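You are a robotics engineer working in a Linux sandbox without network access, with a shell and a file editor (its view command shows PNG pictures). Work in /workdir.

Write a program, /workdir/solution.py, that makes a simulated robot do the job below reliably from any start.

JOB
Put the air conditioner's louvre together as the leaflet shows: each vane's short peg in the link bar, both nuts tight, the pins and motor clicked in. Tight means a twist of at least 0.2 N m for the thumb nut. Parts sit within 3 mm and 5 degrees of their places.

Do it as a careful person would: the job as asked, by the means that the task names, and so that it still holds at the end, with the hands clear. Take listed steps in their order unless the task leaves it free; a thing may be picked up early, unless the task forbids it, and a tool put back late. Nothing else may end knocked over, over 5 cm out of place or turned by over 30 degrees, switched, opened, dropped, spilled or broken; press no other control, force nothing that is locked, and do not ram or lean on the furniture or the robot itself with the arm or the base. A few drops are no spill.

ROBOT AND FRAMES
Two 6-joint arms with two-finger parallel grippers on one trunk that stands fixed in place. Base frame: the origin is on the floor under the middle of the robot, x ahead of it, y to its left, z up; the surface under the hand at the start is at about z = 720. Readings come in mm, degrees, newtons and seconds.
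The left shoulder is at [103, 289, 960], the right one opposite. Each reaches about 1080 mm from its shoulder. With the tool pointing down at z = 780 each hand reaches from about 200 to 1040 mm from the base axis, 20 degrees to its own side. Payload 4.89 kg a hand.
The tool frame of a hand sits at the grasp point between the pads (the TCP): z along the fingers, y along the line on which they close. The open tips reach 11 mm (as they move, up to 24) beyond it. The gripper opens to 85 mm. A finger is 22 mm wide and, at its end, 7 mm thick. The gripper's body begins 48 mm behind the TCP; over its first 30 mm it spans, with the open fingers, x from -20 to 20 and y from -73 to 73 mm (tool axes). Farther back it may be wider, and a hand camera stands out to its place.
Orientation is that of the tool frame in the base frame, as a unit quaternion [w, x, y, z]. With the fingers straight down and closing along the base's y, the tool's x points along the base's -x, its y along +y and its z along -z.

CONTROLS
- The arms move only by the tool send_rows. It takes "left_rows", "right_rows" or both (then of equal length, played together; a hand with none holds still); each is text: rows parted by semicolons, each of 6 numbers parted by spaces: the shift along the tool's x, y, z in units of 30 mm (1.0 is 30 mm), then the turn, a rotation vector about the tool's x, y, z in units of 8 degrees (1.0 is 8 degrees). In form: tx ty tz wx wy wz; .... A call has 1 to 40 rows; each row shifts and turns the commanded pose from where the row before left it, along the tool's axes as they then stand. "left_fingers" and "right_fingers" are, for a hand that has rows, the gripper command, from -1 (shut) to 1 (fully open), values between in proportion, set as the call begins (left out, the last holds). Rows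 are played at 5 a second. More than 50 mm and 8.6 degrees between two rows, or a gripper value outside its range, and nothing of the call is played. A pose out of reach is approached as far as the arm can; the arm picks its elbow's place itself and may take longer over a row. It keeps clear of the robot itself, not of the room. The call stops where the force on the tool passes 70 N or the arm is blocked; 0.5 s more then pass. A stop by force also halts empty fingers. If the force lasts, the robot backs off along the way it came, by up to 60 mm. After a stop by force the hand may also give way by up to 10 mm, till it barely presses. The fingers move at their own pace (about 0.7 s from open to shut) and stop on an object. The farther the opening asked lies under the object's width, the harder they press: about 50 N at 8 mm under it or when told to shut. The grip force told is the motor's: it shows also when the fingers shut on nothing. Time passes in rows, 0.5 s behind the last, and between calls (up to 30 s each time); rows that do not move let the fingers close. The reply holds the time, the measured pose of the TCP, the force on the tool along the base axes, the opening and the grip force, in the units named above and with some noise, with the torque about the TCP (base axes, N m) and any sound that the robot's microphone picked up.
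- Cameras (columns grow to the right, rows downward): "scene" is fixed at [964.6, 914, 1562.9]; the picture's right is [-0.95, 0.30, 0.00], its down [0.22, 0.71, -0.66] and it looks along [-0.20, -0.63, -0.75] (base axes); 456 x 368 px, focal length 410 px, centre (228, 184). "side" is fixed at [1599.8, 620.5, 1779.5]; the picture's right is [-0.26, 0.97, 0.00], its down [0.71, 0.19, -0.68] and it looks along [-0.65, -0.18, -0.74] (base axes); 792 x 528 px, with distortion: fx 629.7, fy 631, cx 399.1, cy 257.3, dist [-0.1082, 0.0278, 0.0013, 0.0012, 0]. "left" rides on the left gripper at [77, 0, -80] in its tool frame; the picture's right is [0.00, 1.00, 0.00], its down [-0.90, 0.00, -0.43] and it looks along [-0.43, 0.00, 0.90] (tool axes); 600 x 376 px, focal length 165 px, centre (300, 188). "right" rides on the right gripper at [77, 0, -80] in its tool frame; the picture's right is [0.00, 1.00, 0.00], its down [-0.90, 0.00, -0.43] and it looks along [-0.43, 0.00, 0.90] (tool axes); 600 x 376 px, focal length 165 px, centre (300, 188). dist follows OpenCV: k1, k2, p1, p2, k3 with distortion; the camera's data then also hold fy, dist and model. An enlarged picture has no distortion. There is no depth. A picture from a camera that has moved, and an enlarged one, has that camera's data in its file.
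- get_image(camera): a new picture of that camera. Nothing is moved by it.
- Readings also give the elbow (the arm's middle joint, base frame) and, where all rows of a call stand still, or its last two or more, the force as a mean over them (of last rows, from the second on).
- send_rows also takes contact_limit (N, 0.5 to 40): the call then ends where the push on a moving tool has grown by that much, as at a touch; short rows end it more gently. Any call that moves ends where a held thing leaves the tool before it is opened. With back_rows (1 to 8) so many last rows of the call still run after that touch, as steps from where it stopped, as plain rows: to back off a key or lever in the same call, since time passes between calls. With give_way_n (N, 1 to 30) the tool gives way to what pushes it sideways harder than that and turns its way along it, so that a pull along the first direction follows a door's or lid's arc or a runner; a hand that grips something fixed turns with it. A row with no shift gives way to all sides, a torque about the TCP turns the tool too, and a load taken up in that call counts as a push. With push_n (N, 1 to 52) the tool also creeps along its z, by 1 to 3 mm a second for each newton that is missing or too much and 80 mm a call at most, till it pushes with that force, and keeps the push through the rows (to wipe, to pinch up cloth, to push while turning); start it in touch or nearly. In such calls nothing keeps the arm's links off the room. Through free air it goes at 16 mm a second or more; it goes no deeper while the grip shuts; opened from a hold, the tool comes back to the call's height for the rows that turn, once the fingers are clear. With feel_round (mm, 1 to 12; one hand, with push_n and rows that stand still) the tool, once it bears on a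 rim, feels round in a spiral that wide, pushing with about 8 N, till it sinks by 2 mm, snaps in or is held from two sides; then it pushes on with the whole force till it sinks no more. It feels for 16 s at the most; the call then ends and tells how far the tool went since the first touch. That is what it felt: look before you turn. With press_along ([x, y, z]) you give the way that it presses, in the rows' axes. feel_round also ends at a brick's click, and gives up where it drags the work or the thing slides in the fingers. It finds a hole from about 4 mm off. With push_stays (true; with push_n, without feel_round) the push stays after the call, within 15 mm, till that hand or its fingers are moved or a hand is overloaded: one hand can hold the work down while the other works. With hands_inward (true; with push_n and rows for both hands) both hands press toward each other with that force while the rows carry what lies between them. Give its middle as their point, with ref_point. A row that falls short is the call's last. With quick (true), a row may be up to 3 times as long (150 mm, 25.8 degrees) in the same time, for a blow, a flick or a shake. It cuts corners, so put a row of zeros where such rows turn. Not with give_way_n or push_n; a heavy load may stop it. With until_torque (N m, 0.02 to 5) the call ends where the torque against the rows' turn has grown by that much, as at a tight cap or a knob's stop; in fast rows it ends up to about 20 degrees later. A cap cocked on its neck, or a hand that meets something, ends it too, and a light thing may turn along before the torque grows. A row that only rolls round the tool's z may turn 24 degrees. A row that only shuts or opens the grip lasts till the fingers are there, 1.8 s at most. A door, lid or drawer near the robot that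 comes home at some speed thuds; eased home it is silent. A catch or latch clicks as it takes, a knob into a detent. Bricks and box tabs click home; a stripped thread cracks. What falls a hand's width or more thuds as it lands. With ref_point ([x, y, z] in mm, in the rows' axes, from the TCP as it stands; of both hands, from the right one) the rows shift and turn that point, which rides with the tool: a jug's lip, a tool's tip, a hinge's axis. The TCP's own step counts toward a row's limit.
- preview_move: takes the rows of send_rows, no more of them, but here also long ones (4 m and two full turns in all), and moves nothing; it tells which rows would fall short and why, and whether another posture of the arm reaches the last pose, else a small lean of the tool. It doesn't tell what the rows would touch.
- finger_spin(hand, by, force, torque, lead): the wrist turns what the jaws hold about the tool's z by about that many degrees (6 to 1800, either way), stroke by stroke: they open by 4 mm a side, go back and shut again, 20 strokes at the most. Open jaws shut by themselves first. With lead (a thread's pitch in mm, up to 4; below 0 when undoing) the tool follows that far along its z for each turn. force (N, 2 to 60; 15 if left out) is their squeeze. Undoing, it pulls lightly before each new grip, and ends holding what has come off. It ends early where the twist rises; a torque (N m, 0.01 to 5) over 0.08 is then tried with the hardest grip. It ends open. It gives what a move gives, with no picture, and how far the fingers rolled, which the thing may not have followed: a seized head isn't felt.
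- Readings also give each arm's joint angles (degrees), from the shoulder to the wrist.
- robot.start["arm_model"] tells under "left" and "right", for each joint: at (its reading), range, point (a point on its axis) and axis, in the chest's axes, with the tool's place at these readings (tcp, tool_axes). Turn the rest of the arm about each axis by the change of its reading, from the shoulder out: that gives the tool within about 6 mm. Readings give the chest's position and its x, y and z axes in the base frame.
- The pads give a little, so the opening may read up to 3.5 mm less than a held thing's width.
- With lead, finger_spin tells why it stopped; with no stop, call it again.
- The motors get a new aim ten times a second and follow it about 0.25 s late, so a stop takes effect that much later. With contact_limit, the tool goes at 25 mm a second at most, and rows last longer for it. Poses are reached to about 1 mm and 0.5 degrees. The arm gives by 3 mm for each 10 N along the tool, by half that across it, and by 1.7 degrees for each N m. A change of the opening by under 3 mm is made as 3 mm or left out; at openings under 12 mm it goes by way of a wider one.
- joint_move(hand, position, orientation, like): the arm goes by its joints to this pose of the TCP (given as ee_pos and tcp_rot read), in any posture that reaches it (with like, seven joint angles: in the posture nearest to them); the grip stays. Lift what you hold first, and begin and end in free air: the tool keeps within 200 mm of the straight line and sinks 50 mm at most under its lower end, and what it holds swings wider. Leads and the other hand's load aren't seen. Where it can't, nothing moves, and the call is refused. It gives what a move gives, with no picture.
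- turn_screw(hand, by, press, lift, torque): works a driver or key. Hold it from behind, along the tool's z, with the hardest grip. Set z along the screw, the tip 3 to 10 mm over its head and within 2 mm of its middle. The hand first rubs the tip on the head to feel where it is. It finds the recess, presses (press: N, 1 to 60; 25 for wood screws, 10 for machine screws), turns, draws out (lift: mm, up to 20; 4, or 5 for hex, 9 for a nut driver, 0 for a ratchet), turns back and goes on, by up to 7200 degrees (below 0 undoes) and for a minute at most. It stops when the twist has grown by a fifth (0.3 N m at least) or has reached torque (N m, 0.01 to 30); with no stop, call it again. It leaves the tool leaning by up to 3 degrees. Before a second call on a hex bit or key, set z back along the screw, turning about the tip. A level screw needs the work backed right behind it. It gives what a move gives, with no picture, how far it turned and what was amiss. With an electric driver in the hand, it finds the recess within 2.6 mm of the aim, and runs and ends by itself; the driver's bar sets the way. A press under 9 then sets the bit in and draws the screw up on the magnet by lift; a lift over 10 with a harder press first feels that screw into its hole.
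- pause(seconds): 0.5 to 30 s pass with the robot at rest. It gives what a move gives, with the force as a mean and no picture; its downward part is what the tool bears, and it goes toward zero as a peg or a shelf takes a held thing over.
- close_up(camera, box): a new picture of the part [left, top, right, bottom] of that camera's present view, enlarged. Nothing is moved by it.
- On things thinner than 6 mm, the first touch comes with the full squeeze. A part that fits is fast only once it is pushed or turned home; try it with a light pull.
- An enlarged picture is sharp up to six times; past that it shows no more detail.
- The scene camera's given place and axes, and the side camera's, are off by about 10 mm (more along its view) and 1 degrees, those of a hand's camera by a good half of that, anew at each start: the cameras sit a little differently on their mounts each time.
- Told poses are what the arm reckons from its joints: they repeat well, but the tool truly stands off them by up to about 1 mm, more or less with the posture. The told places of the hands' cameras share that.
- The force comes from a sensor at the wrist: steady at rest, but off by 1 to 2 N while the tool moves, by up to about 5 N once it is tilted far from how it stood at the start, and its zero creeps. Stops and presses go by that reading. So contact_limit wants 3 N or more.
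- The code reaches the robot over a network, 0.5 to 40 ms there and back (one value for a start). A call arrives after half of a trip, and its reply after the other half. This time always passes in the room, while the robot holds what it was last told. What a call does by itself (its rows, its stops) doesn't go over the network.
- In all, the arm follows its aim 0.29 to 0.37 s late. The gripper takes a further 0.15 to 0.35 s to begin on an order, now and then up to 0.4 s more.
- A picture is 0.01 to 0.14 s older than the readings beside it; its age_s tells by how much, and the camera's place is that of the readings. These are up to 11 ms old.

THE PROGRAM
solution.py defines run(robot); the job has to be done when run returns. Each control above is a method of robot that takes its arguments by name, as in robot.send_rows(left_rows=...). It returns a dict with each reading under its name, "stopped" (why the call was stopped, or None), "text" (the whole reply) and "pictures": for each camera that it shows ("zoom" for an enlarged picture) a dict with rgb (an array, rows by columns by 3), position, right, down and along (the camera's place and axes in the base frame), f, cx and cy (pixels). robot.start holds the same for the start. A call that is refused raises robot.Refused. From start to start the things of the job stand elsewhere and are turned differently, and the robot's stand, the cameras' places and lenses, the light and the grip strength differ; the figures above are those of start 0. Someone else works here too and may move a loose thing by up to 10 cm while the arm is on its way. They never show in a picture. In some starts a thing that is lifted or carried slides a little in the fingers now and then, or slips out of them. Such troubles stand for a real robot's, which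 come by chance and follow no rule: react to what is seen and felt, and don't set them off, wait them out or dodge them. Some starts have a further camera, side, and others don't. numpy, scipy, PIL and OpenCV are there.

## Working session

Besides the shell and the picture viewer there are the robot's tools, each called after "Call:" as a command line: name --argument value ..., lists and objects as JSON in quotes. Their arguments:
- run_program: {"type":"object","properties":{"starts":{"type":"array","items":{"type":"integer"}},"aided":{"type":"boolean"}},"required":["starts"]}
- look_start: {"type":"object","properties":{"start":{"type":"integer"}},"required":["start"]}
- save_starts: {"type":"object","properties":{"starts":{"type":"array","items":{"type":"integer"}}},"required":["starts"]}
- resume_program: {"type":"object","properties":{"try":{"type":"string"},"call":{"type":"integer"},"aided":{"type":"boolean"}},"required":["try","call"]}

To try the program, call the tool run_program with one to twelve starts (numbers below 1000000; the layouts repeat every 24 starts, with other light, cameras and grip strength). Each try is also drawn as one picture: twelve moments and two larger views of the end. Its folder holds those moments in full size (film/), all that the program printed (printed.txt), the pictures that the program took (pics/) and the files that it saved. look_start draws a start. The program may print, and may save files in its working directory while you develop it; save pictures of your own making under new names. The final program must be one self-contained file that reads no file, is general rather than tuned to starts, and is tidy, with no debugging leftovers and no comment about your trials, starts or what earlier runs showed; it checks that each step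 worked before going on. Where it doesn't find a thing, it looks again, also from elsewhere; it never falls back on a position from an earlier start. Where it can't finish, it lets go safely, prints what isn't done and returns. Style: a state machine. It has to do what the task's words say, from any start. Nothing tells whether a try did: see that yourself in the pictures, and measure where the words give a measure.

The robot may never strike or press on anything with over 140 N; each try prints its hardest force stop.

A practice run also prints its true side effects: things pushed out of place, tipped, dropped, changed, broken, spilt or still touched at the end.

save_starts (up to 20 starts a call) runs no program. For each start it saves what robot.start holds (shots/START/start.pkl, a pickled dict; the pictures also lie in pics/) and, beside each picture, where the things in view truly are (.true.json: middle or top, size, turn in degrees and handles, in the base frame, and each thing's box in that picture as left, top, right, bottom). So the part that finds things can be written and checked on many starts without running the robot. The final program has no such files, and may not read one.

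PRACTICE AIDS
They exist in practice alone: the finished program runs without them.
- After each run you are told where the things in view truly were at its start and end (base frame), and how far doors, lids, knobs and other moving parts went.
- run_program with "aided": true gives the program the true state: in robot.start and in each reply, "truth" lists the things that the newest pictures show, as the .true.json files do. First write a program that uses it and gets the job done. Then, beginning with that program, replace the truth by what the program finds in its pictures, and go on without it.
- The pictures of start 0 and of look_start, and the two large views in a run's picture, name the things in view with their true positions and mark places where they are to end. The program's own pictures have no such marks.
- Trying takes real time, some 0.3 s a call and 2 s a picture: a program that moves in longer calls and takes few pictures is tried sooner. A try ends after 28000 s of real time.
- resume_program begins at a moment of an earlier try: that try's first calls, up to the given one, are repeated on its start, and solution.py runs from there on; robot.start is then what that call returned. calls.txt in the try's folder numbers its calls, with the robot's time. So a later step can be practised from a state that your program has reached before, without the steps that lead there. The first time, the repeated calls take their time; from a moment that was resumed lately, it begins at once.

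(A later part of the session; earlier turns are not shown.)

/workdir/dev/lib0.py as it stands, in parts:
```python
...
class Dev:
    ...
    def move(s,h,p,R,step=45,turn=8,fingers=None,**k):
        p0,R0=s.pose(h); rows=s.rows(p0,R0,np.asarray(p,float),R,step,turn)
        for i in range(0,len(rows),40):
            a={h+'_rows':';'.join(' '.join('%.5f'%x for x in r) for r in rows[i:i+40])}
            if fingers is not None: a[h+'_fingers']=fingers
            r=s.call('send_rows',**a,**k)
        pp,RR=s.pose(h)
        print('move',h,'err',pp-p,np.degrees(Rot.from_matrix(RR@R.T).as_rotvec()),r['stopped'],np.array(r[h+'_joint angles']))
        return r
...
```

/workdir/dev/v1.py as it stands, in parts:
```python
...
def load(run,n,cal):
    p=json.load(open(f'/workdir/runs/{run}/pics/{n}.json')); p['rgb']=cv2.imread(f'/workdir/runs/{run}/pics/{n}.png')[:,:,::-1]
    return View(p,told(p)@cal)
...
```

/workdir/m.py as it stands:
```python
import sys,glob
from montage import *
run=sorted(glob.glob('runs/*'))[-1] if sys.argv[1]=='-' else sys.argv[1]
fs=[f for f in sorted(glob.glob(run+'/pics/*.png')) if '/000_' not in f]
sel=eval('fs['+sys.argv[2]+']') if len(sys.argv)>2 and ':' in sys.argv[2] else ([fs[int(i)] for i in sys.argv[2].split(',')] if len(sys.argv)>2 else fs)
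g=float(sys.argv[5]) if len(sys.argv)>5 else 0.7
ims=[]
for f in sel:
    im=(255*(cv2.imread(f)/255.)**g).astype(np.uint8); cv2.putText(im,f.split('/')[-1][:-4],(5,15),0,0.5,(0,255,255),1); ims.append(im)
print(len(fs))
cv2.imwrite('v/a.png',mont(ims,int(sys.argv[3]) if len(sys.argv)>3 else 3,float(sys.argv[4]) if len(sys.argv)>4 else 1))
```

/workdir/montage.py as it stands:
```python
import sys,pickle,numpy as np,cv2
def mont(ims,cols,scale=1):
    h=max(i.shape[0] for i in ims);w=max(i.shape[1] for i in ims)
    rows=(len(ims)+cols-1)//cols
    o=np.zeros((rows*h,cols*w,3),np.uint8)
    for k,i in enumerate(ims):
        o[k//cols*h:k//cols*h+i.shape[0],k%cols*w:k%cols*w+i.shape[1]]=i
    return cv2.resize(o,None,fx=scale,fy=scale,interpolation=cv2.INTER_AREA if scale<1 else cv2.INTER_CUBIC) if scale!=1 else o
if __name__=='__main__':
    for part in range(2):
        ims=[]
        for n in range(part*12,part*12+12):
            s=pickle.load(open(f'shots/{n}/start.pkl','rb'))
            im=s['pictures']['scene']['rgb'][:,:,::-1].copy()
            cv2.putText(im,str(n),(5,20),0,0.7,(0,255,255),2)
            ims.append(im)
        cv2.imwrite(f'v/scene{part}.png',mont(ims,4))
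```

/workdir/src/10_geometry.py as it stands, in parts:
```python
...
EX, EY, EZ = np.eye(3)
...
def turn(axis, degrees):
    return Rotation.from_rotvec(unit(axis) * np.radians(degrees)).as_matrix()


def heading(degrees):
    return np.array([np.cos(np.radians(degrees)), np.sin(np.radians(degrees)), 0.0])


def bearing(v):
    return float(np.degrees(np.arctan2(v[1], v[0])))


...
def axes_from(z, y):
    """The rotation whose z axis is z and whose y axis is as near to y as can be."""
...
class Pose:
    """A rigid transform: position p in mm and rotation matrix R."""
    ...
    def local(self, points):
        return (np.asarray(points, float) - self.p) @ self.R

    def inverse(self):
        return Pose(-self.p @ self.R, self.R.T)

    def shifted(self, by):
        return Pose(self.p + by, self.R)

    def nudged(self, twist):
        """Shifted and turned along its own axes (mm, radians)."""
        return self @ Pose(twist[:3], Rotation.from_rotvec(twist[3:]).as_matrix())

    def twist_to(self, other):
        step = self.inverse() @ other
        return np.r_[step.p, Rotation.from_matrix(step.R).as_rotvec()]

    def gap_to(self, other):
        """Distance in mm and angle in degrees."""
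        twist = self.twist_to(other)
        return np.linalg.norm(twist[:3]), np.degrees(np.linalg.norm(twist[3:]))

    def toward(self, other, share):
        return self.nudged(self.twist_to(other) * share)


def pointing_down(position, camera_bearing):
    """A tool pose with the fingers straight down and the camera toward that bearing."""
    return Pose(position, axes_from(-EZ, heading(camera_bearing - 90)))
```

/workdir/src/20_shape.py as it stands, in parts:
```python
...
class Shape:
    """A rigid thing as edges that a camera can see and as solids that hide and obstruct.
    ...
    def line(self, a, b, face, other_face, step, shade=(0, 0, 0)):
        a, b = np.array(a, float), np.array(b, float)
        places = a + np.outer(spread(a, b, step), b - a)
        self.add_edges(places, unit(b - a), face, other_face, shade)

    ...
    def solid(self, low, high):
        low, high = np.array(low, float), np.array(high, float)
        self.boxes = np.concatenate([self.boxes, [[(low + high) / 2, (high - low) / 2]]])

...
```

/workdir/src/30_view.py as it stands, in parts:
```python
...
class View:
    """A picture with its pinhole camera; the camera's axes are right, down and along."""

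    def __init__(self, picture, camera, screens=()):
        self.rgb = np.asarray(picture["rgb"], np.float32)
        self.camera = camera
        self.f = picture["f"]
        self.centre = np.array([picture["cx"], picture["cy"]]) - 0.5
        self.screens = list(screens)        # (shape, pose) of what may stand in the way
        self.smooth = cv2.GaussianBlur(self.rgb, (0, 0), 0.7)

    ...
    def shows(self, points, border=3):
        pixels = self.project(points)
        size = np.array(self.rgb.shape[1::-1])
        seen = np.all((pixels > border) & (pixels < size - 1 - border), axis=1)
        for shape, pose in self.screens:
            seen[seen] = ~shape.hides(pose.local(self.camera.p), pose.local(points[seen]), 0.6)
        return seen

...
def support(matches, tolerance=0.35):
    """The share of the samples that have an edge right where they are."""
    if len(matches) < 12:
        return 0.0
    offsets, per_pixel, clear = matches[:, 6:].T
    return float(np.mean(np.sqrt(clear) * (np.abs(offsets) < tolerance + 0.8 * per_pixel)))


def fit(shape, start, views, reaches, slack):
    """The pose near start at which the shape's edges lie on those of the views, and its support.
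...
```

View /workdir/v/a.png

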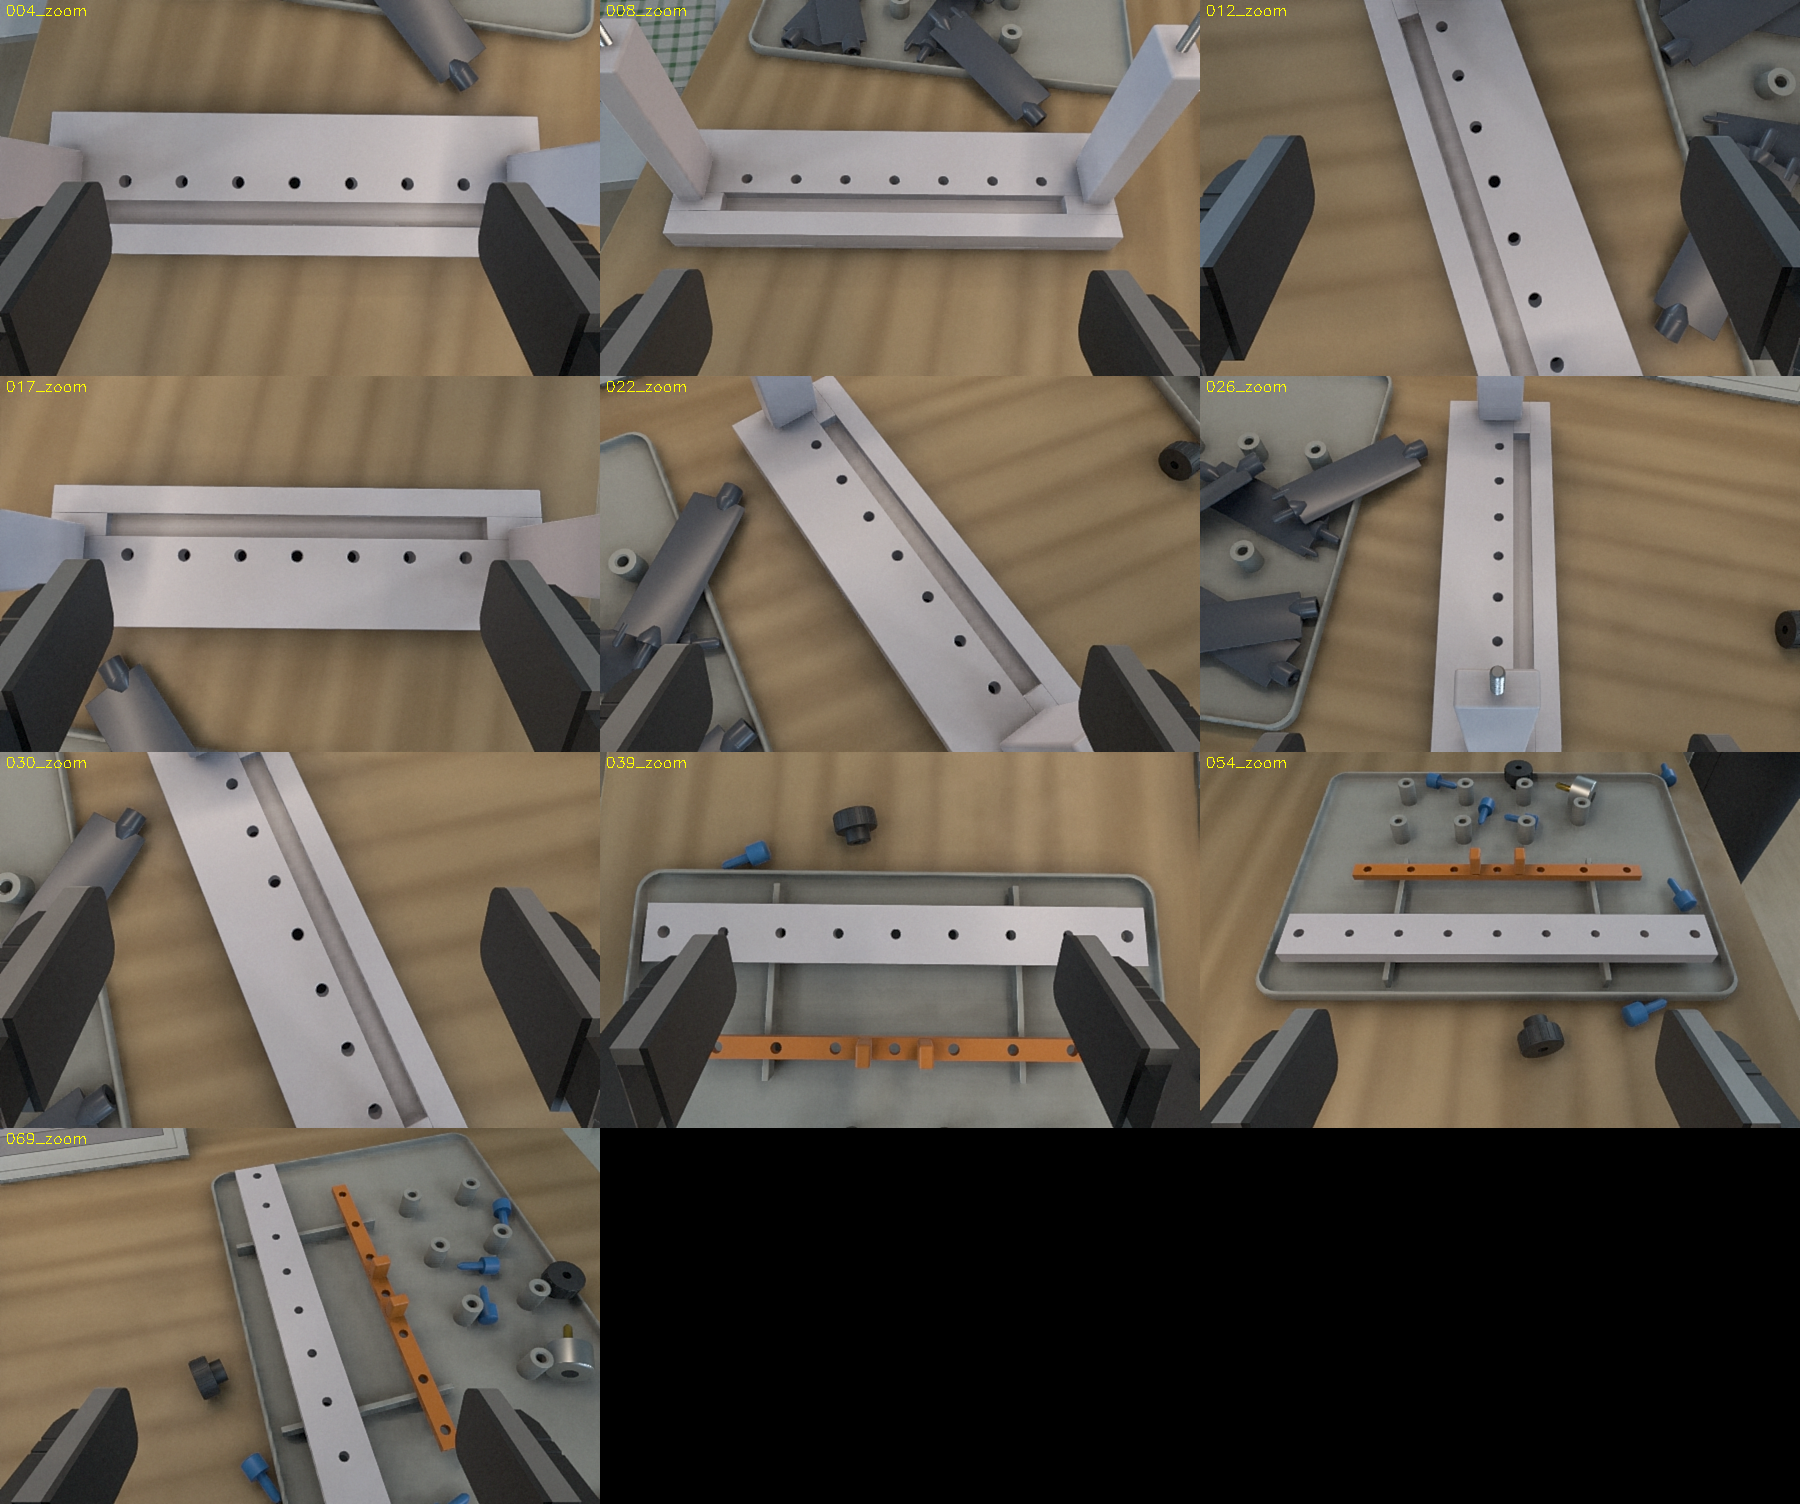

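```bash
cd /workdir; cat dev/e4.py; python3 m.py runs/007_start0 0:12 3 1 0.45
```

```text
def run(robot):
    d=Dev2(robot); data=[]
    def rec(h,p,tag):
        data.append(dict(h=h,tag=tag,pic=p,pose={k:d.pose(k) for k in('left','right')},w={k:d.last[k+'_grip_width'] for k in('left','right')}))
    for h in('left','right'):
        for b in ([170,190,270,310],[330,190,430,310],[150,180,450,368]):
            rec(h,robot.close_up(camera=h,box=b)['pictures']['zoom'],'own')
    S=np.array([520,20,900.]); zl=unit([0,-1,-1]); zr=unit([0,1,-1])
    Rl=frame_zy(zl,[1,0,0]); Rr=frame_zy(zr,[1,0,0])
    print(Rl,Rr,ik('left',S,Rl),ik('right',S-zr*150,Rr))
    d.move('right',S-zr*200-Rr[:,0]*60-zl*30,Rr)
    d.move('left',S,Rl)
    for i in range(4):
        r=d.call('pause',seconds=0.5); print(d.pose('left')[0]-S,r['left_ft_force'])
    for roll in (0,90,180):
        R=Rl@rot([0,0,1],roll)
        print(roll,ik('left',S,R)); d.move('left',S,R); d.call('pause',seconds=1)
        for w in (85,39,14,0):
            r=d.grip('left',w,7); print(w,r['left_grip_width'],r['left_gripper_force'])
            if roll<180 and (roll==0 or w in(39,)):
                rec('right',zoomat(d,'right',S-zl*20,5),'other')
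            if roll==0:
                rec('left',robot.close_up(camera='left',box=[200,185,400,310])['pictures']['zoom'],'own')
        rec('right',zoomat(d,'right',S-zl*80,2.2),'other')
    pickle.dump(data,open('grip0.pkl','wb'))
18
```

View /workdir/v/a.png

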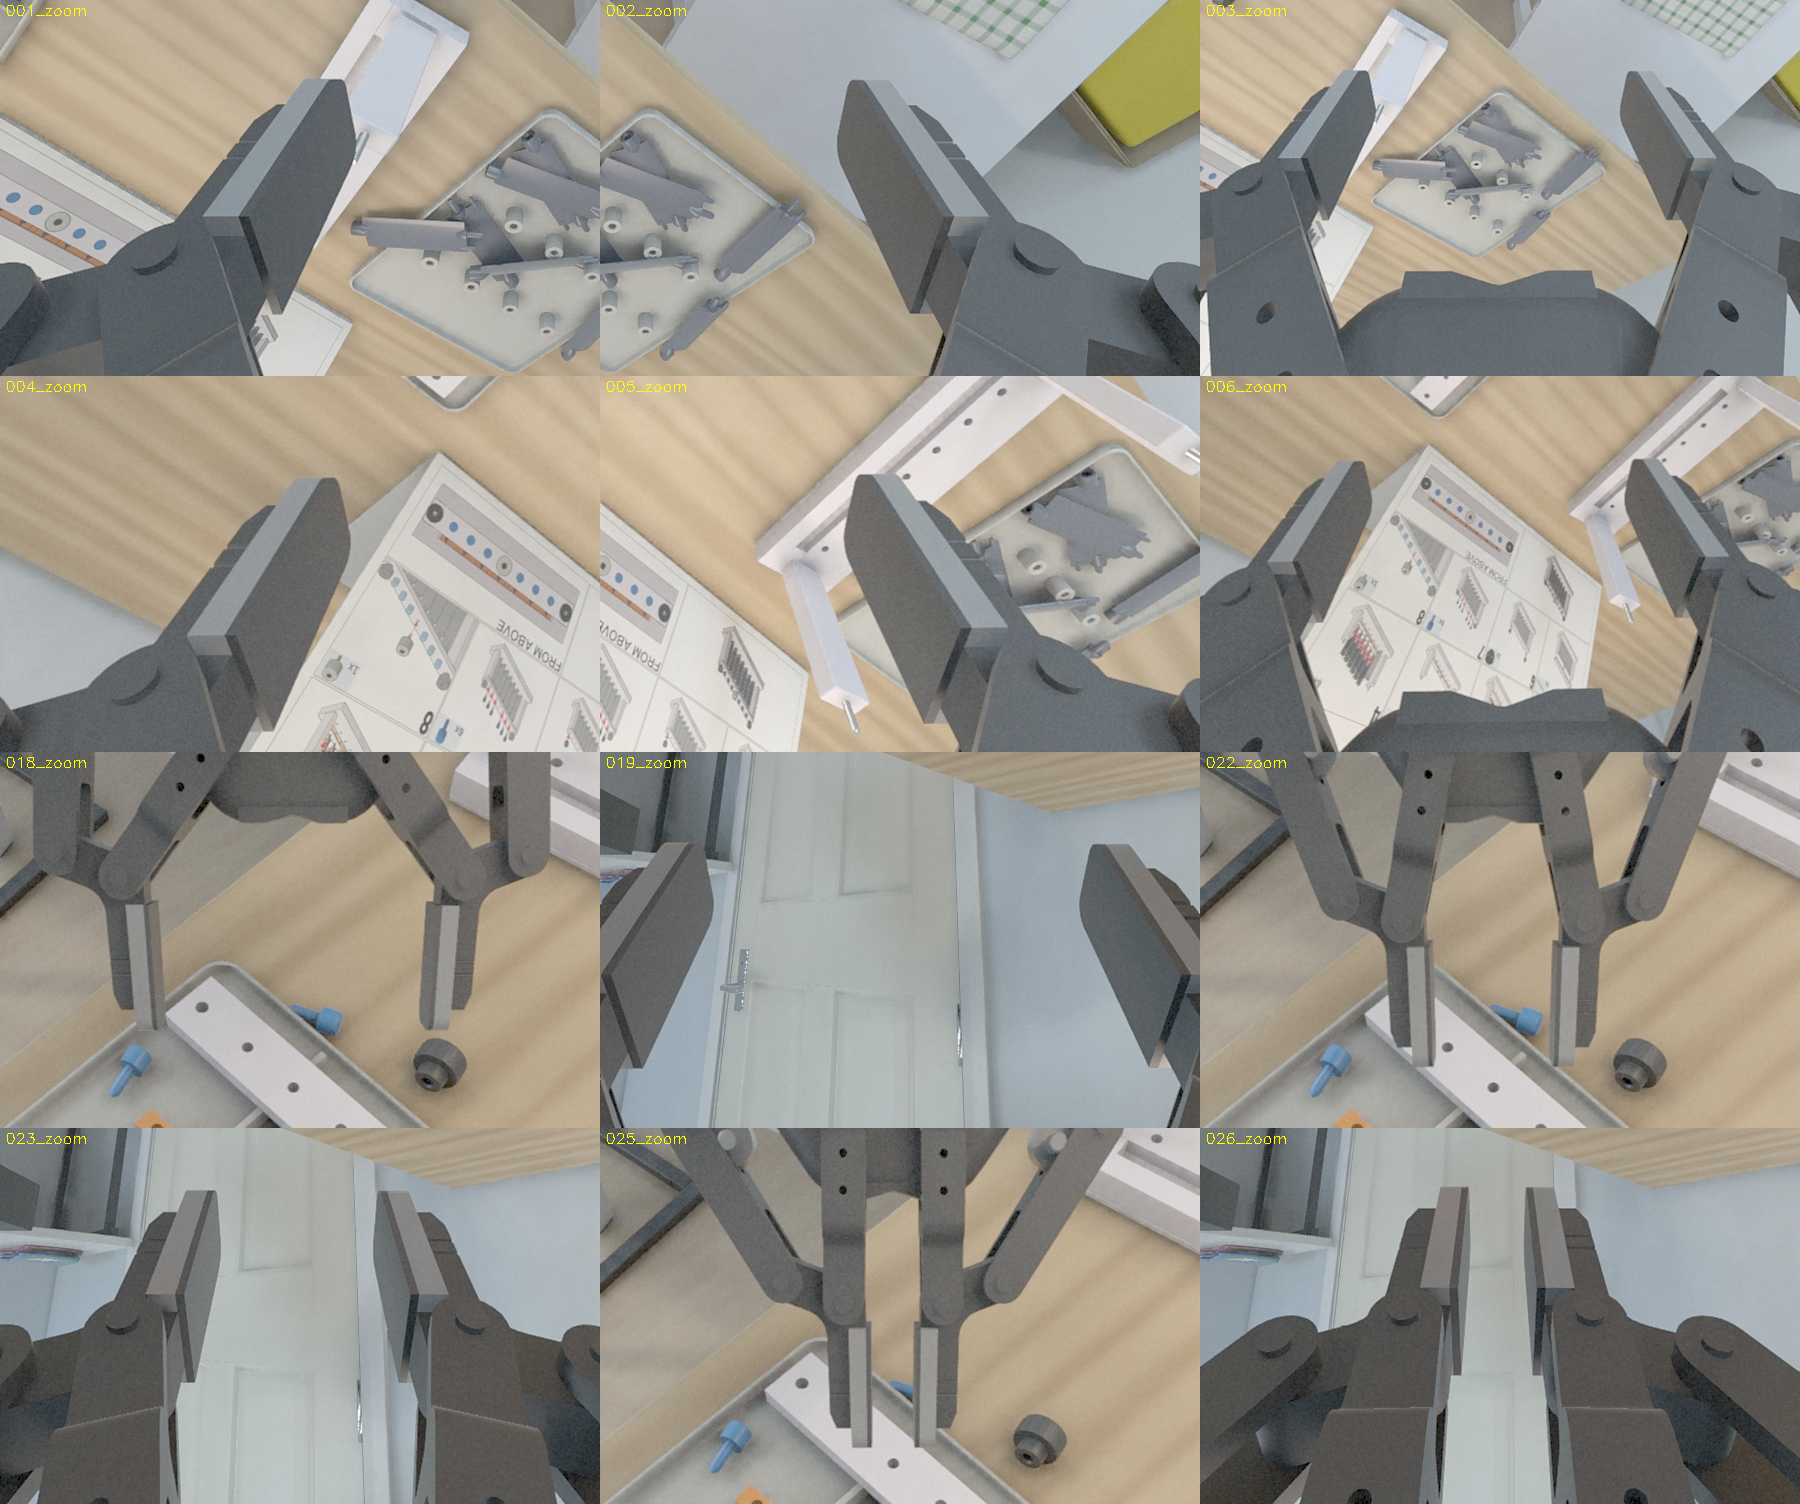

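```bash
cd /workdir; python3 m.py runs/007_start0 14:18 2 1.4 0.45
```

```text
18
```

View /workdir/v/a.png

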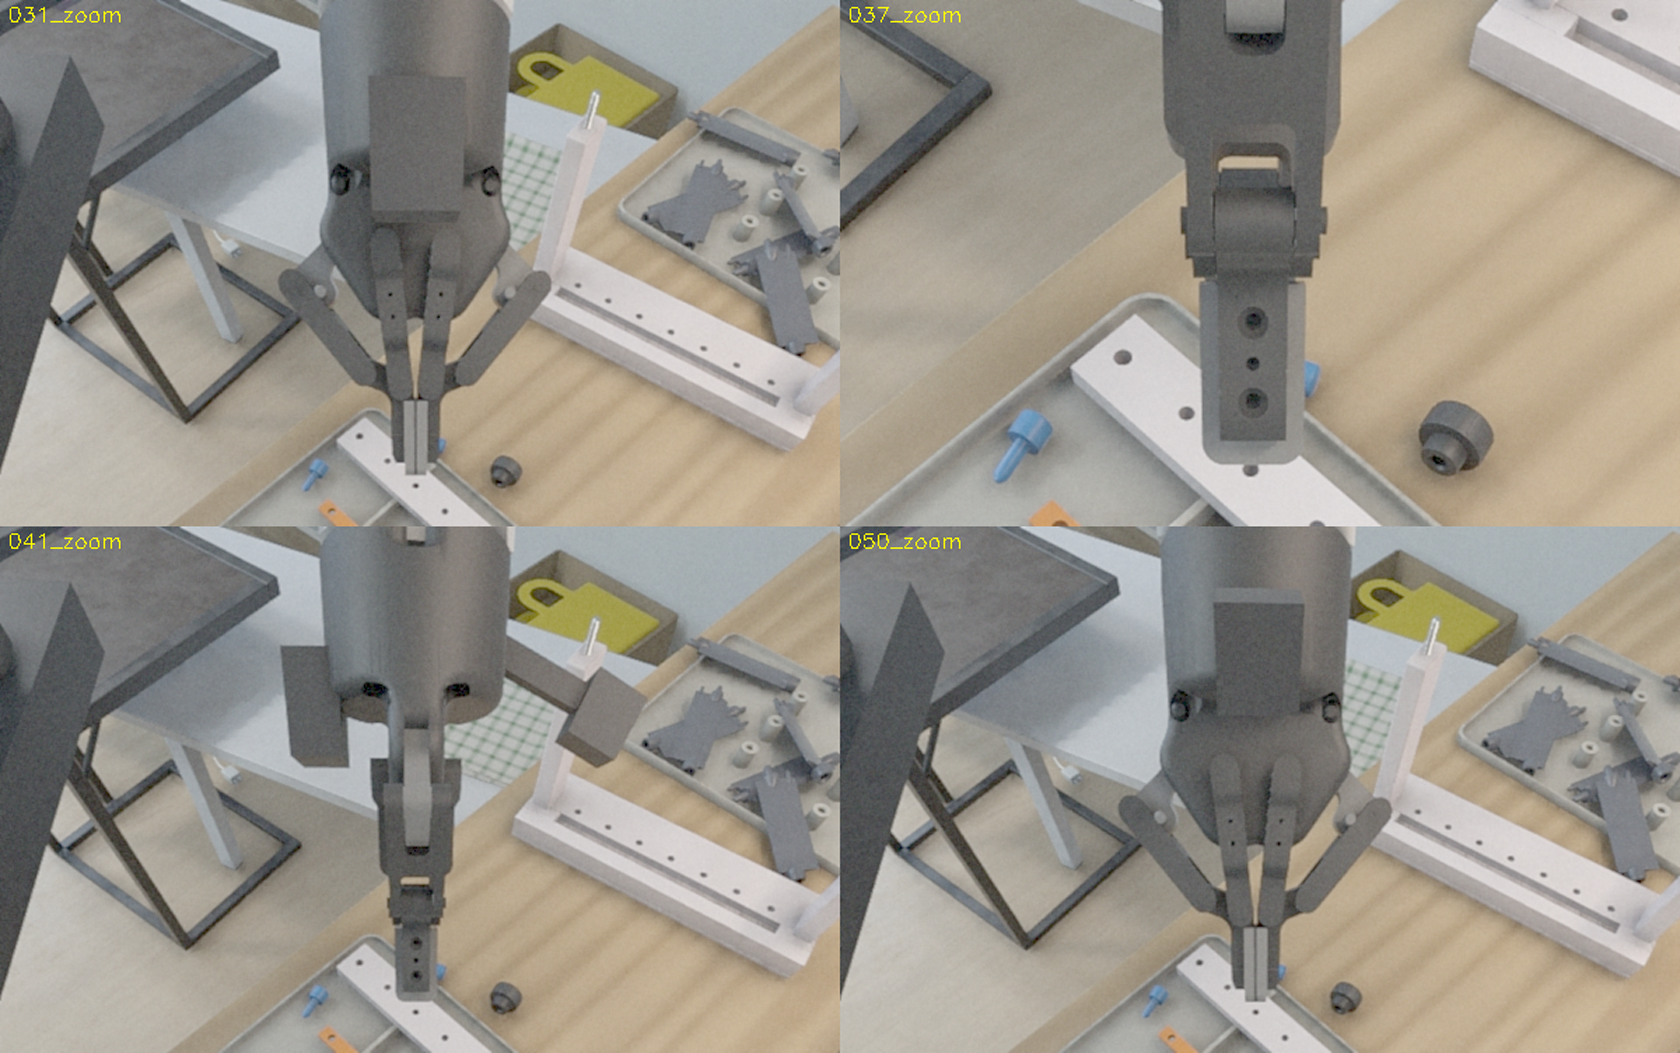

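```bash
cd /workdir; cat > src/00_header.py <<'E'
"""Puts the air conditioner's louvre together as its leaflet shows.

Every part is found and measured by fitting its edge model to pictures of the hand cameras.
A part that lies on its side is passed from hand to hand until the fitting hand holds it upright.
Lengths are in mm, angles in degrees and forces in N unless a name says otherwise.
"""

import functools
import itertools

import cv2
import numpy as np
from scipy.spatial.transform import Rotation

TABLE = 720.0                           # height of the table top
FAINT_EDGE, CLEAR_EDGE = 0.008, 0.04    # relative change of brightness over a pixel
ROW_SHIFT, ROW_TURN = 45.0, 8.0         # the longest row that is sent
TOUCH = 4.0                             # the push that counts as a touch


class Setback(Exception):
    """A step did not work as planned, so the robot has to look again."""
E
python3 - <<'E'
import re
s=open('/workdir/src/20_shape.py').read()
s+='''
    @functools.cached_property
    def balls(self):
        """Balls that fill the solids: rows of centre and radius."""
        rods = [(rod[:3], rod[[3, 3, 4]]) for rod in self.rods]
        balls = []
        for middle, half in [*self.boxes, *rods]:
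            radius = half.min()
            counts = np.ceil((half - radius) / max(0.8 * radius, 2.5) - 0.05).astype(int)
            steps = [np.linspace(-h, h, n + 1) if n else [0] for h, n in zip(half - radius, counts)]
            balls += [[*(middle + offset), radius] for offset in itertools.product(*steps)]
        return np.array(balls)

    @functools.cached_property
    def bounds(self):
        """Centre and radius of a ball round the whole shape."""
        centres, radii = self.balls[:, :3], self.balls[:, 3]
        centre = (centres.min(0) + centres.max(0)) / 2
        return centre, (np.linalg.norm(centres - centre, axis=1) + 1.8 * radii).max()


def placed(balls, pose):
    return np.column_stack([pose(balls[:, :3]), balls[:, 3]])


def gap_between(balls, others):
    distances = np.linalg.norm(balls[:, None, :3] - others[:, :3], axis=2)
    return (distances - balls[:, 3:] - others[:, 3]).min()


def gap_to_shapes(balls, shapes, enough=50.0):
    """The least gap between the balls and the pairs of shape and pose, counted up to enough."""
    gap = enough
    for shape, pose in shapes:
        centre, radius = shape.bounds
        near = balls[np.linalg.norm(balls[:, :3] - pose(centre), axis=1) - balls[:, 3] - radius < gap]
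        if len(near):
            gap = min(gap, (shape.distance(pose.local(near[:, :3])) - near[:, 3]).min())
    return gap
'''
open('/workdir/src/20_shape.py','w').write(s)
E
cat > src/40_arm.py <<'E'


# ---------------------------------------------------------------- hands and arms

OPEN = 85.0
PAD_WIDTH, PAD_LENGTH, PAD_THICKNESS, PAD_SKIN = 21.8, 37.3, 6.75, 1.65
CAMERA_MOUNT = Pose([76.7, 0, -79.7], Rotation.from_rotvec([-19.95, -19.95, 88.38], degrees=True).as_matrix())
CAMERA_SIZE, CAMERA_FOCUS, SHARPEST_ZOOM = np.array([600, 376]), 165.2, 6.0

UPPER_ARM, FOREARM, WRIST_OFFSET, WRIST_LINK, TOOL_LENGTH = 425.0, 392.0, 134.0, 100.0, 242.0
RIGHT_BASE = np.array([60.0, -420.0, 960.0])
JOINT_RANGES = np.array([[-100, 115], [-60, 110], [10, 160], [-60, 265], [12, 165], [-172, 172]], float)


def fingertip(width):
    """How far the tips reach beyond the TCP at this opening; the fingers swing on 57 mm links."""
    return np.sqrt(57.15 ** 2 - (width / 2 - 4.9) ** 2) - 31.9


@functools.lru_cache(None)
def hand_shape(width):
    """The gripper at an opening: its solids, and the edges of the pads that its own camera sees."""
    hand, tip, side = Shape(), fingertip(width), PAD_WIDTH / 2
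    root = tip - PAD_LENGTH
    for sign in (-1, 1):
        inner, skin, outer = sign * (width / 2 + np.array([0, PAD_SKIN, PAD_THICKNESS]))
        for x, near, far, back, front in ((side, 0, PAD_THICKNESS, root, tip), (7, 3, 13.5, root, tip - 5.5),
                                          (14, 0.5, 34, root - 21, root - 1)):
            ys = sorted(sign * (width / 2 + np.array([near, far])))
            hand.solid([-x, ys[0], back], [x, ys[1], front])
        ys = sorted(sign * np.array([width / 4 + 3, max(62, width / 2 + 32)]))
        hand.solid([-20, ys[0], -85], [20, ys[1], root - 19])
        hand.line([side, skin, root + 1], [side, skin, tip - 5], EX, EX, 2, -sign * EY)
        hand.line([side, outer, root + 1], [side, outer, tip - 5], EX, EX, 2)
        hand.line([-side, inner, root + 1], [-side, inner, tip - 5], -sign * EY, -sign * EY, 2, sign * EY)
        hand.line([5 - side, inner, tip], [side - 5, inner, tip], EZ, -sign * EY, 1, sign * EY)
        hand.line([side, skin + sign / 2, root], [side, outer - sign / 2, root], EX, EX, 0.7, -EZ)
    hand.solid([-18, -30, -90], [18, 30, -48])
    hand.solid([-42, -42, -175], [42, 42, -88])
    hand.solid([-64, -18, -122], [-32, 18, -63])
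    hand.solid([40, -10, -126], [80, 10, -100])
    hand.solid([84, -18, -116], [104, 18, -72])
    hand.solid([64, -18, -116], [90, 18, -90])
    return hand


def viewpoint(target, camera_bearing, distance, lean=0.0, above_axis=12.0):
    """The tool pose whose camera sees the target from that distance, well above the fingers.

    The line of sight is lean degrees off the vertical, pointing toward the camera's bearing."""
    across = heading(camera_bearing - 90)
    sight = turn(across, lean) @ -EZ
    along = turn(across, -above_axis) @ sight
    camera = Pose(target - distance * sight, axes_from(along, np.cross(along, across)))
    return camera @ CAMERA_MOUNT.inverse()


class Arm:
    """One arm with its gripper and camera. The left arm is the mirror image of the right one."""

    def __init__(self, robot, name, readings):
        self.robot, self.name, self.readings = robot, name, readings
        self.mirror = np.array([1.0, -1.0 if name == "left" else 1.0, 1.0])
        self.base = RIGHT_BASE * self.mirror
        self.mount = CAMERA_MOUNT
        self.load, self.grasp = None, None      # the held part's kind, and the tool's pose in its frame

    # readings

    def read(self, key):
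        return np.array(self.readings[f"{self.name}_{key}"], float)

    @property
    def pose(self):
        return Pose(self.read("ee_pos"), Rotation.from_quat(np.roll(self.read("tcp_rot"), -1)).as_matrix())

    @property
    def joints(self):
        return np.delete(self.read("joint angles"), 2)

    @property
    def width(self):
        return float(self.read("grip_width"))

    @property
    def hand(self):
        return hand_shape(round(self.width * 2) / 2)

    # kinematics

    def solve(self, pose):
        """The joint angles that give this tool pose with the elbow up, or None."""
        x, z = pose.x * self.mirror, pose.z * self.mirror
        wrist = pose.p * self.mirror - RIGHT_BASE - TOOL_LENGTH * z
        radius = np.hypot(*wrist[:2])
        if radius < 2 * WRIST_OFFSET:
            return None
        swing = np.arctan2(wrist[1], wrist[0]) - np.arcsin(WRIST_OFFSET / radius)
        cos, sin = np.cos(swing), np.sin(swing)
        ahead, aside = z[0] * cos + z[1] * sin, z[1] * cos - z[0] * sin
        pitch = np.arctan2(-ahead, -z[2])
        out = wrist[0] * cos + wrist[1] * sin - WRIST_LINK * np.cos(pitch)
        up = wrist[2] + WRIST_LINK * np.sin(pitch)
        bend = (out ** 2 + up ** 2 - UPPER_ARM ** 2 - FOREARM ** 2) / (2 * UPPER_ARM * FOREARM)
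        if abs(bend) > 1:
            return None
        elbow = np.arccos(bend)
        shoulder = np.arctan2(out, up) - np.arctan2(FOREARM * np.sin(elbow), UPPER_ARM + FOREARM * bend)
        inward = np.array([-cos * np.cos(pitch), -sin * np.cos(pitch), np.sin(pitch)])
        roll = np.arctan2(z @ np.cross(inward, x), x @ inward)
        joints = np.degrees([swing, shoulder, elbow, shoulder + elbow - pitch, np.arccos(np.clip(aside, -1, 1)), roll])
        return joints if np.all((joints > JOINT_RANGES[:, 0]) & (joints < JOINT_RANGES[:, 1])) else None

    def posture(self, joints):
        """The tool's pose at these joint angles, and balls along the links."""
        swing, shoulder, elbow, wrist_bend, wrist_turn, roll = joints
        ahead, aside = heading(swing), heading(swing + 90)
        upper, fore, link = (ahead * np.sin(a) + EZ * np.cos(a) for a in
                             np.radians([shoulder, shoulder + elbow, shoulder + elbow - wrist_bend + 90]))
        at_elbow = RIGHT_BASE + UPPER_ARM * upper
        at_forearm = at_elbow + FOREARM * fore
        at_bend = at_forearm + WRIST_OFFSET * aside
        wrist = at_bend + WRIST_LINK * link
        z = turn(link, -wrist_turn) @ aside
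        x = turn(z, roll) @ -link
        links = ((at_elbow, at_elbow + 140 * aside, 65), (at_elbow, at_forearm, 50),
                 (at_forearm - 20 * aside, at_bend, 46), (at_bend - 15 * link, wrist, 46),
                 (wrist - 15 * z, wrist + 90 * z, 44))
        balls = [[*(a + (b - a) * share) * self.mirror, radius] for a, b, radius in links
                 for share in np.linspace(0, 1, int(np.linalg.norm(b - a) / radius) + 2)]
        x, z = x * self.mirror, z * self.mirror
        return Pose(wrist * self.mirror + TOOL_LENGTH * z, np.column_stack([x, np.cross(z, x), z])), np.array(balls)

    def balls(self, joints, width=None, loaded=True):
        """Balls that fill the links, the hand and its load."""
        pose, links = self.posture(joints)
        groups = [links, placed((self.hand if width is None else hand_shape(width)).balls, pose)]
        if loaded and self.load:
            groups.append(placed(self.load.shape.balls, pose @ self.grasp.inverse()))
        return np.vstack(groups)

    # calls

    def call(self, control, **arguments):
        reply = getattr(self.robot, control)(**arguments)
        if "clock" in reply:
            self.readings.update(reply)
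        return reply

    def send(self, twists, width=None, **options):
        """Plays twists (mm, radians) as rows; gives why the robot stopped early, or None."""
        rows = [" ".join(f"{v:.5f}" for v in twist / np.repeat([30, np.radians(8)], 3)) for twist in twists]
        if width is not None:
            options[f"{self.name}_fingers"] = float(np.clip(2 * width / OPEN - 1, -1, 1))
        for first in range(0, len(rows), 40):
            stopped = self.call("send_rows", **{f"{self.name}_rows": ";".join(rows[first:first + 40])},
                                **options)["stopped"]
            if stopped:
                return stopped
        return None

    def follow(self, poses, rest=1, **options):
        poses = [self.pose, *poses]
        return self.send([a.twist_to(b) for a, b in zip(poses, poses[1:])] + [np.zeros(6)] * rest, **options)

    def straight(self, goal, step=ROW_SHIFT, **options):
        start = self.pose
        distance, angle = start.gap_to(goal)
        count = int(max(distance / step, angle / ROW_TURN)) + 1
        return self.follow([start.toward(goal, (i + 1) / count) for i in range(count)], **options)

    def shift(self, by, step=ROW_SHIFT, **options):
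        return self.straight(self.pose.shifted(by), step, **options)

    def grip(self, width):
        self.send([np.zeros(6)] * 6, width=width)

    # pictures

    def take_picture(self, box, screens=()):
        picture = self.call("close_up", camera=self.name, box=[float(v) for v in box])["pictures"]["zoom"]
        told = axes_from(picture["along"], picture["down"])
        tool = Pose(self.pose.p, told @ CAMERA_MOUNT.R.T)
        return View(picture, tool @ self.mount, tool, [(self.hand, tool), *screens])

    def look_at(self, points, screens=()):
        """A picture that is enlarged as far as it still shows all these points."""
        seen = (self.pose @ self.mount).local(points)
        pixels = np.clip(CAMERA_SIZE / 2 + CAMERA_FOCUS * seen[:, :2] / np.maximum(seen[:, 2:], 1), 0, CAMERA_SIZE)
        half = CAMERA_SIZE / 2 * max((np.ptp(pixels, axis=0) / CAMERA_SIZE).max(), 1 / SHARPEST_ZOOM)
        middle = np.clip((pixels.min(0) + pixels.max(0)) / 2, half, CAMERA_SIZE - half)
        return self.take_picture(np.clip([middle - half, middle + half], 0, CAMERA_SIZE).ravel(), screens)

    def calibrate(self):
        """Finds how the camera truly sits on the hand from pictures of the open fingers; gives the support."""
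        views = [self.take_picture(box) for box in ([170, 190, 270, 310], [330, 190, 430, 310])]
        for view in views:
            view.camera, view.screens = Pose(), []
        starts = [CAMERA_MOUNT.inverse().shifted(shift) for shift in itertools.product((-4, 0, 4), repeat=3)]
        tool, _ = max((fit(self.hand, start, views, (3, 2, 1), (6, 6, 6, 0.05, 0.05, 0.05)) for start in starts),
                      key=lambda result: result[1])
        tool, quality = fit(self.hand, tool, views, (1, 0.7, 0.5, 0.4, 0.3, 0.3, 0.3), (30, 30, 30, 4, 4, 4))
        self.mount = tool.inverse()
        return quality
E
python3 - <<'E'
s=open('/workdir/src/30_view.py').read()
s=s.replace('''    def __init__(self, picture, camera, screens=()):
        self.rgb = np.asarray(picture["rgb"], np.float32)
        self.camera = camera
''','''    def __init__(self, picture, camera, tool=None, screens=()):
        self.rgb = np.asarray(picture["rgb"], np.float32)
        self.camera, self.tool = camera, tool
''')
open('/workdir/src/30_view.py','w').write(s)
s=open('/workdir/src/10_geometry.py').read()
s=s.replace('''    def toward(self, other, share):
        return self.nudged(self.twist_to(other) * share)''','''    def toward(self, other, share):
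        return self.nudged(self.twist_to(other) * share)''')
open('/workdir/src/10_geometry.py','w').write(s)
E
cat > dev/base.py.new <<'E'
import pickle,sys,glob,time,json
for f in sorted(glob.glob('/workdir/src/*.py')): exec(compile(open(f).read(),f,'exec'))
np.set_printoptions(precision=2,suppress=True,linewidth=170)
E
sed -n '6,$p' dev/base.py >> dev/base.py.new; mv dev/base.py.new dev/base.py; head -8 dev/base.py
cat > dev/t1.py <<'E'
exec(open('/workdir/dev/base.py').read())
old={}; exec(open('/workdir/dev/lib0.py').read(),old)
rng=np.random.default_rng(0)
for h in('left','right'):
    a=Arm(None,h,{})
    worst=0
    for i in range(300):
        q=rng.uniform(JOINT_RANGES[:,0],JOINT_RANGES[:,1]); P,b=a.posture(q); p,R=old['fk'](h,q)
        worst=max(worst,*P.gap_to(Pose(p,R))); q2=a.solve(P)
        if q2 is not None and np.abs(q2-q).max()>1e-3: 
            if a.posture(q2)[0].gap_to(P)[0]>1e-3: print('bad',q,q2)
    print(worst,len(b))
print([fingertip(w) for w in(85.2,38.8,13.6,0)],len(hand_shape(30).balls))
t=time.time()
for i in range(1000): a.solve(P)
print(time.time()-t); t=time.time()
for i in range(1000): a.posture(q)
print(time.time()-t)
P=viewpoint(np.array([0,0,0.]),0,300); print(P.p,P.z,P.x,(P@CAMERA_MOUNT).p,(P@CAMERA_MOUNT).z)
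P=viewpoint(np.array([0,0,0.]),0,300,20); print(P.p,P.z,P.x,(P@CAMERA_MOUNT).p,(P@CAMERA_MOUNT).z)
print(pointing_down([0,0,0],0).x)
E
python3 dev/t1.py
```

```text
import pickle,sys,glob,time,json
for f in sorted(glob.glob('/workdir/src/*.py')): exec(compile(open(f).read(),f,'exec'))
np.set_printoptions(precision=2,suppress=True,linewidth=170)
def told(p):
    U,_,Vt=np.linalg.svd(np.column_stack([p['right'],p['down'],p['along']])); return Pose(p['position'],U@Vt)
def draw(v,items,scale=2,g=0.7):
    im=(255*(v.rgb[:,:,::-1]/255.)**g).astype(np.uint8); im=cv2.resize(im,None,fx=scale,fy=scale,interpolation=cv2.INTER_CUBIC)
    for shape,pose in items:
5.569494857771083e-13 26
5.115907697472721e-13 26
[np.float64(11.051513360998115), np.float64(23.379946635285386), np.float64(25.218407715901883), np.float64(25.0395512802832)] 113
0.0495147705078125
0.19907712936401367
[-56.08   0.   204.66] [ 0.23 -0.   -0.97] [ 0.97 -0.    0.23] [ -0.   0. 300.] [-0.21  0.   -0.98]
[-122.69    0.    173.13] [ 0.55 -0.   -0.83] [ 0.83 -0.    0.55] [-102.61   -0.    281.91] [ 0.14  0.   -0.99]
[ 1.  0. -0.]
```

```bash
cd /workdir; sed -i 's/(width \/ 2 - 4.9) \*\* 2) - 31.9/(width \/ 2 - 5.7) ** 2) - 32.35/' src/40_arm.py
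cat > src/50_planning.py <<'E'


# ---------------------------------------------------------------- ways through the room

ROOM = 25.0     # the gap that is kept on the way


def sweep(arm, start, end):
    """Joint angles from start to end, a row apart."""
    if np.abs(end - start).max() < 0.01:
        return []
    poses = [arm.posture(joints)[0] for joints in np.linspace(start, end, 7)]
    pace = max((np.array(a.gap_to(b)) / [ROW_SHIFT, ROW_TURN]).max() for a, b in zip(poses, poses[1:]))
    return list(np.linspace(start, end, int(6.2 * pace) + 2)[1:])


def route(arm, end, clearance):
    """Tool poses that lead to these joint angles, over what stands in the way; None if there is no way."""
    start, raising = arm.joints, np.array([0, -1, 0, -1, 0, 0])
    needed = min(ROOM, clearance(start) - 2, clearance(end) - 2)
    for first, last in sorted(itertools.product((0, 4, 9, 16, 26), repeat=2), key=sum):
        stops = [start, start + first * raising, end + last * raising, end]
        if all(JOINT_RANGES[3, 0] - 5 < stop[3] for stop in stops):
            way = [joints for a, b in zip(stops, stops[1:]) for joints in sweep(arm, a, b)]
            if all(clearance(joints) >= needed for joints in way):
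                return [arm.posture(joints)[0] for joints in way]
    return None
E
cat > dev/lib1.py <<'E'

import pickle,time
np.set_printoptions(precision=2,suppress=True,linewidth=170)
class Dev:
    def __init__(s,robot):
        s.r=robot; s.rd=dict(robot.start); s.L=Arm(robot,'left',s.rd); s.R=Arm(robot,'right',s.rd); s.shapes=[]; s.data=[]
    def other(s,a): return s.R if a is s.L else s.L
    def travel(s,a,goal):
        q=a.solve(goal)
        if q is None: print('NO IK',a.name,goal.p,goal.z); return False
        o=s.other(a); ob=o.balls(o.joints)
        def cl(q):
            b=a.balls(q); return min(gap_between(b,ob),gap_to_shapes(b,s.shapes),(b[:,2]-b[:,3]).min()-TABLE)
        w=route(a,q,cl)
        if w is None or cl(q)<2: print('NO ROUTE',a.name,goal.p,cl(q),cl(a.joints)); return False
        st=a.follow(w); e=goal.twist_to(a.pose)
        if st or np.abs(e[:3]).max()>1.5: print('travel',a.name,st,e[:3],np.degrees(e[3:]),a.joints-q)
        return True
    def keep(s,v,tag,a):
        s.data.append(dict(tag=tag,hand=a.name,rgb=v.rgb.astype(np.uint8),f=v.f,cx=v.centre[0]+.5,cy=v.centre[1]+.5,cam=(v.camera.p,v.camera.R),tool=(v.tool.p,v.tool.R),w=a.width,
             other=(s.other(a).pose.p,s.other(a).pose.R,s.other(a).width)))
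        return v
    def see(s,a,X,r,b,dist,lean=0,up=12,tag=''):
        X=np.array(X,float)
        if s.travel(a,viewpoint(X,b,dist,lean,up)):
            c=a.pose@a.mount; return s.keep(a.look_at(X+r*np.array([c.x,-c.x,c.y,-c.y])),tag,a)
    def save(s,name='data.pkl'): pickle.dump(s.data,open(name,'wb'))
def block_at(p,yaw,low,high):
    sh=Shape(); sh.solid(low,high); return sh,Pose(p,turn(EZ,yaw))
E
cat > dev/e6.py <<'E'
def run(robot):
    d=Dev(robot); L,R=d.L,d.R
    F=Pose([768,241,744],turn(EZ,145))
    d.shapes=[block_at(F.p,145,[-150,-42,-24],[150,42,146])]
    for a in(L,R):
        t=time.time(); q=a.calibrate(); tw=CAMERA_MOUNT.twist_to(a.mount); print(a.name,q,tw[:3],np.degrees(tw[3:]),time.time()-t)
    # parts with the right hand
    for X,r,tag in(([465,-73,731],28,'pins'),([414,-102,734],22,'nut'),([599,92,733],22,'lnut'),([523,-21,745],30,'link')):
        for b,lean in((-20,35),(70,40),(-100,35)):
            d.see(R,X,r,b,170,lean,15,tag)
    for b,lean in((-20,35),(70,40),(-100,35)): d.see(R,[392,-65,738],28,b,170,lean,15,'motor')
    for b,lean in((45,0),(45,30),(-45,30)): d.see(R,[500,-40,730],160,b,380,lean,18,'tray')
    d.travel(R,pointing_down([420,-420,1000],0))
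    for b,lean in((0,15),(-45,30),(45,30)): d.see(L,[930,450,730],170,b,380,lean,18,'vtray')
    for sx in(1,-1):
        for b,lean in((55,45),(-35,45),(-80,45)): d.see(L,F([137*sx,0,135]),26,b,190,lean,15,'post%d'%sx)
    for b,lean in((55,25),(-35,15),(-125,25)): d.see(L,F([0,0,20]),120,b,330,lean,18,'frame')
    # servo accuracy
    G=pointing_down([700,300,1000],-35); d.travel(L,G)
    def rep(tag,G):
        p=robot.get_image(camera='left')['pictures']['left'] if 0 else robot.close_up(camera='left',box=[250,150,350,213])['pictures']['zoom']
        c=Pose(p['position'],axes_from(p['along'],p['down']))@CAMERA_MOUNT.inverse()
        e=G.twist_to(L.pose); e2=G.twist_to(c); print(tag,e[:3],np.degrees(e[3:]),'cam',e2[:3],np.degrees(e2[3:]))
    rep('arrive',G); L.call('pause',seconds=1); rep('pause',G)
    for by in ([0,0,-20],[0,50,0],[0,0,-20],[.5,0,0],[.5,0,0],[0,.5,0],[0,-.5,0],[-30,0,0],[0,0,30]):
        G=G.shifted(by); L.send([np.r_[np.array(by)@G.R,0,0,0],np.zeros(6)] if np.linalg.norm(by)<45 else [np.r_[np.array(by)@G.R/2,0,0,0]]*2+[np.zeros(6)]); rep(str(by),G)
    for i in range(3): L.straight(G); rep('settle',G)
    d.save()
E
cat > build.sh <<'E'
#!/bin/bash
cd /workdir; cat src/*.py "$@" > solution.py; python3 -c "import ast;ast.parse(open('solution.py').read())"
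E
chmod +x build.sh; ./build.sh dev/lib1.py dev/e6.py
```

```text
(no output)
```

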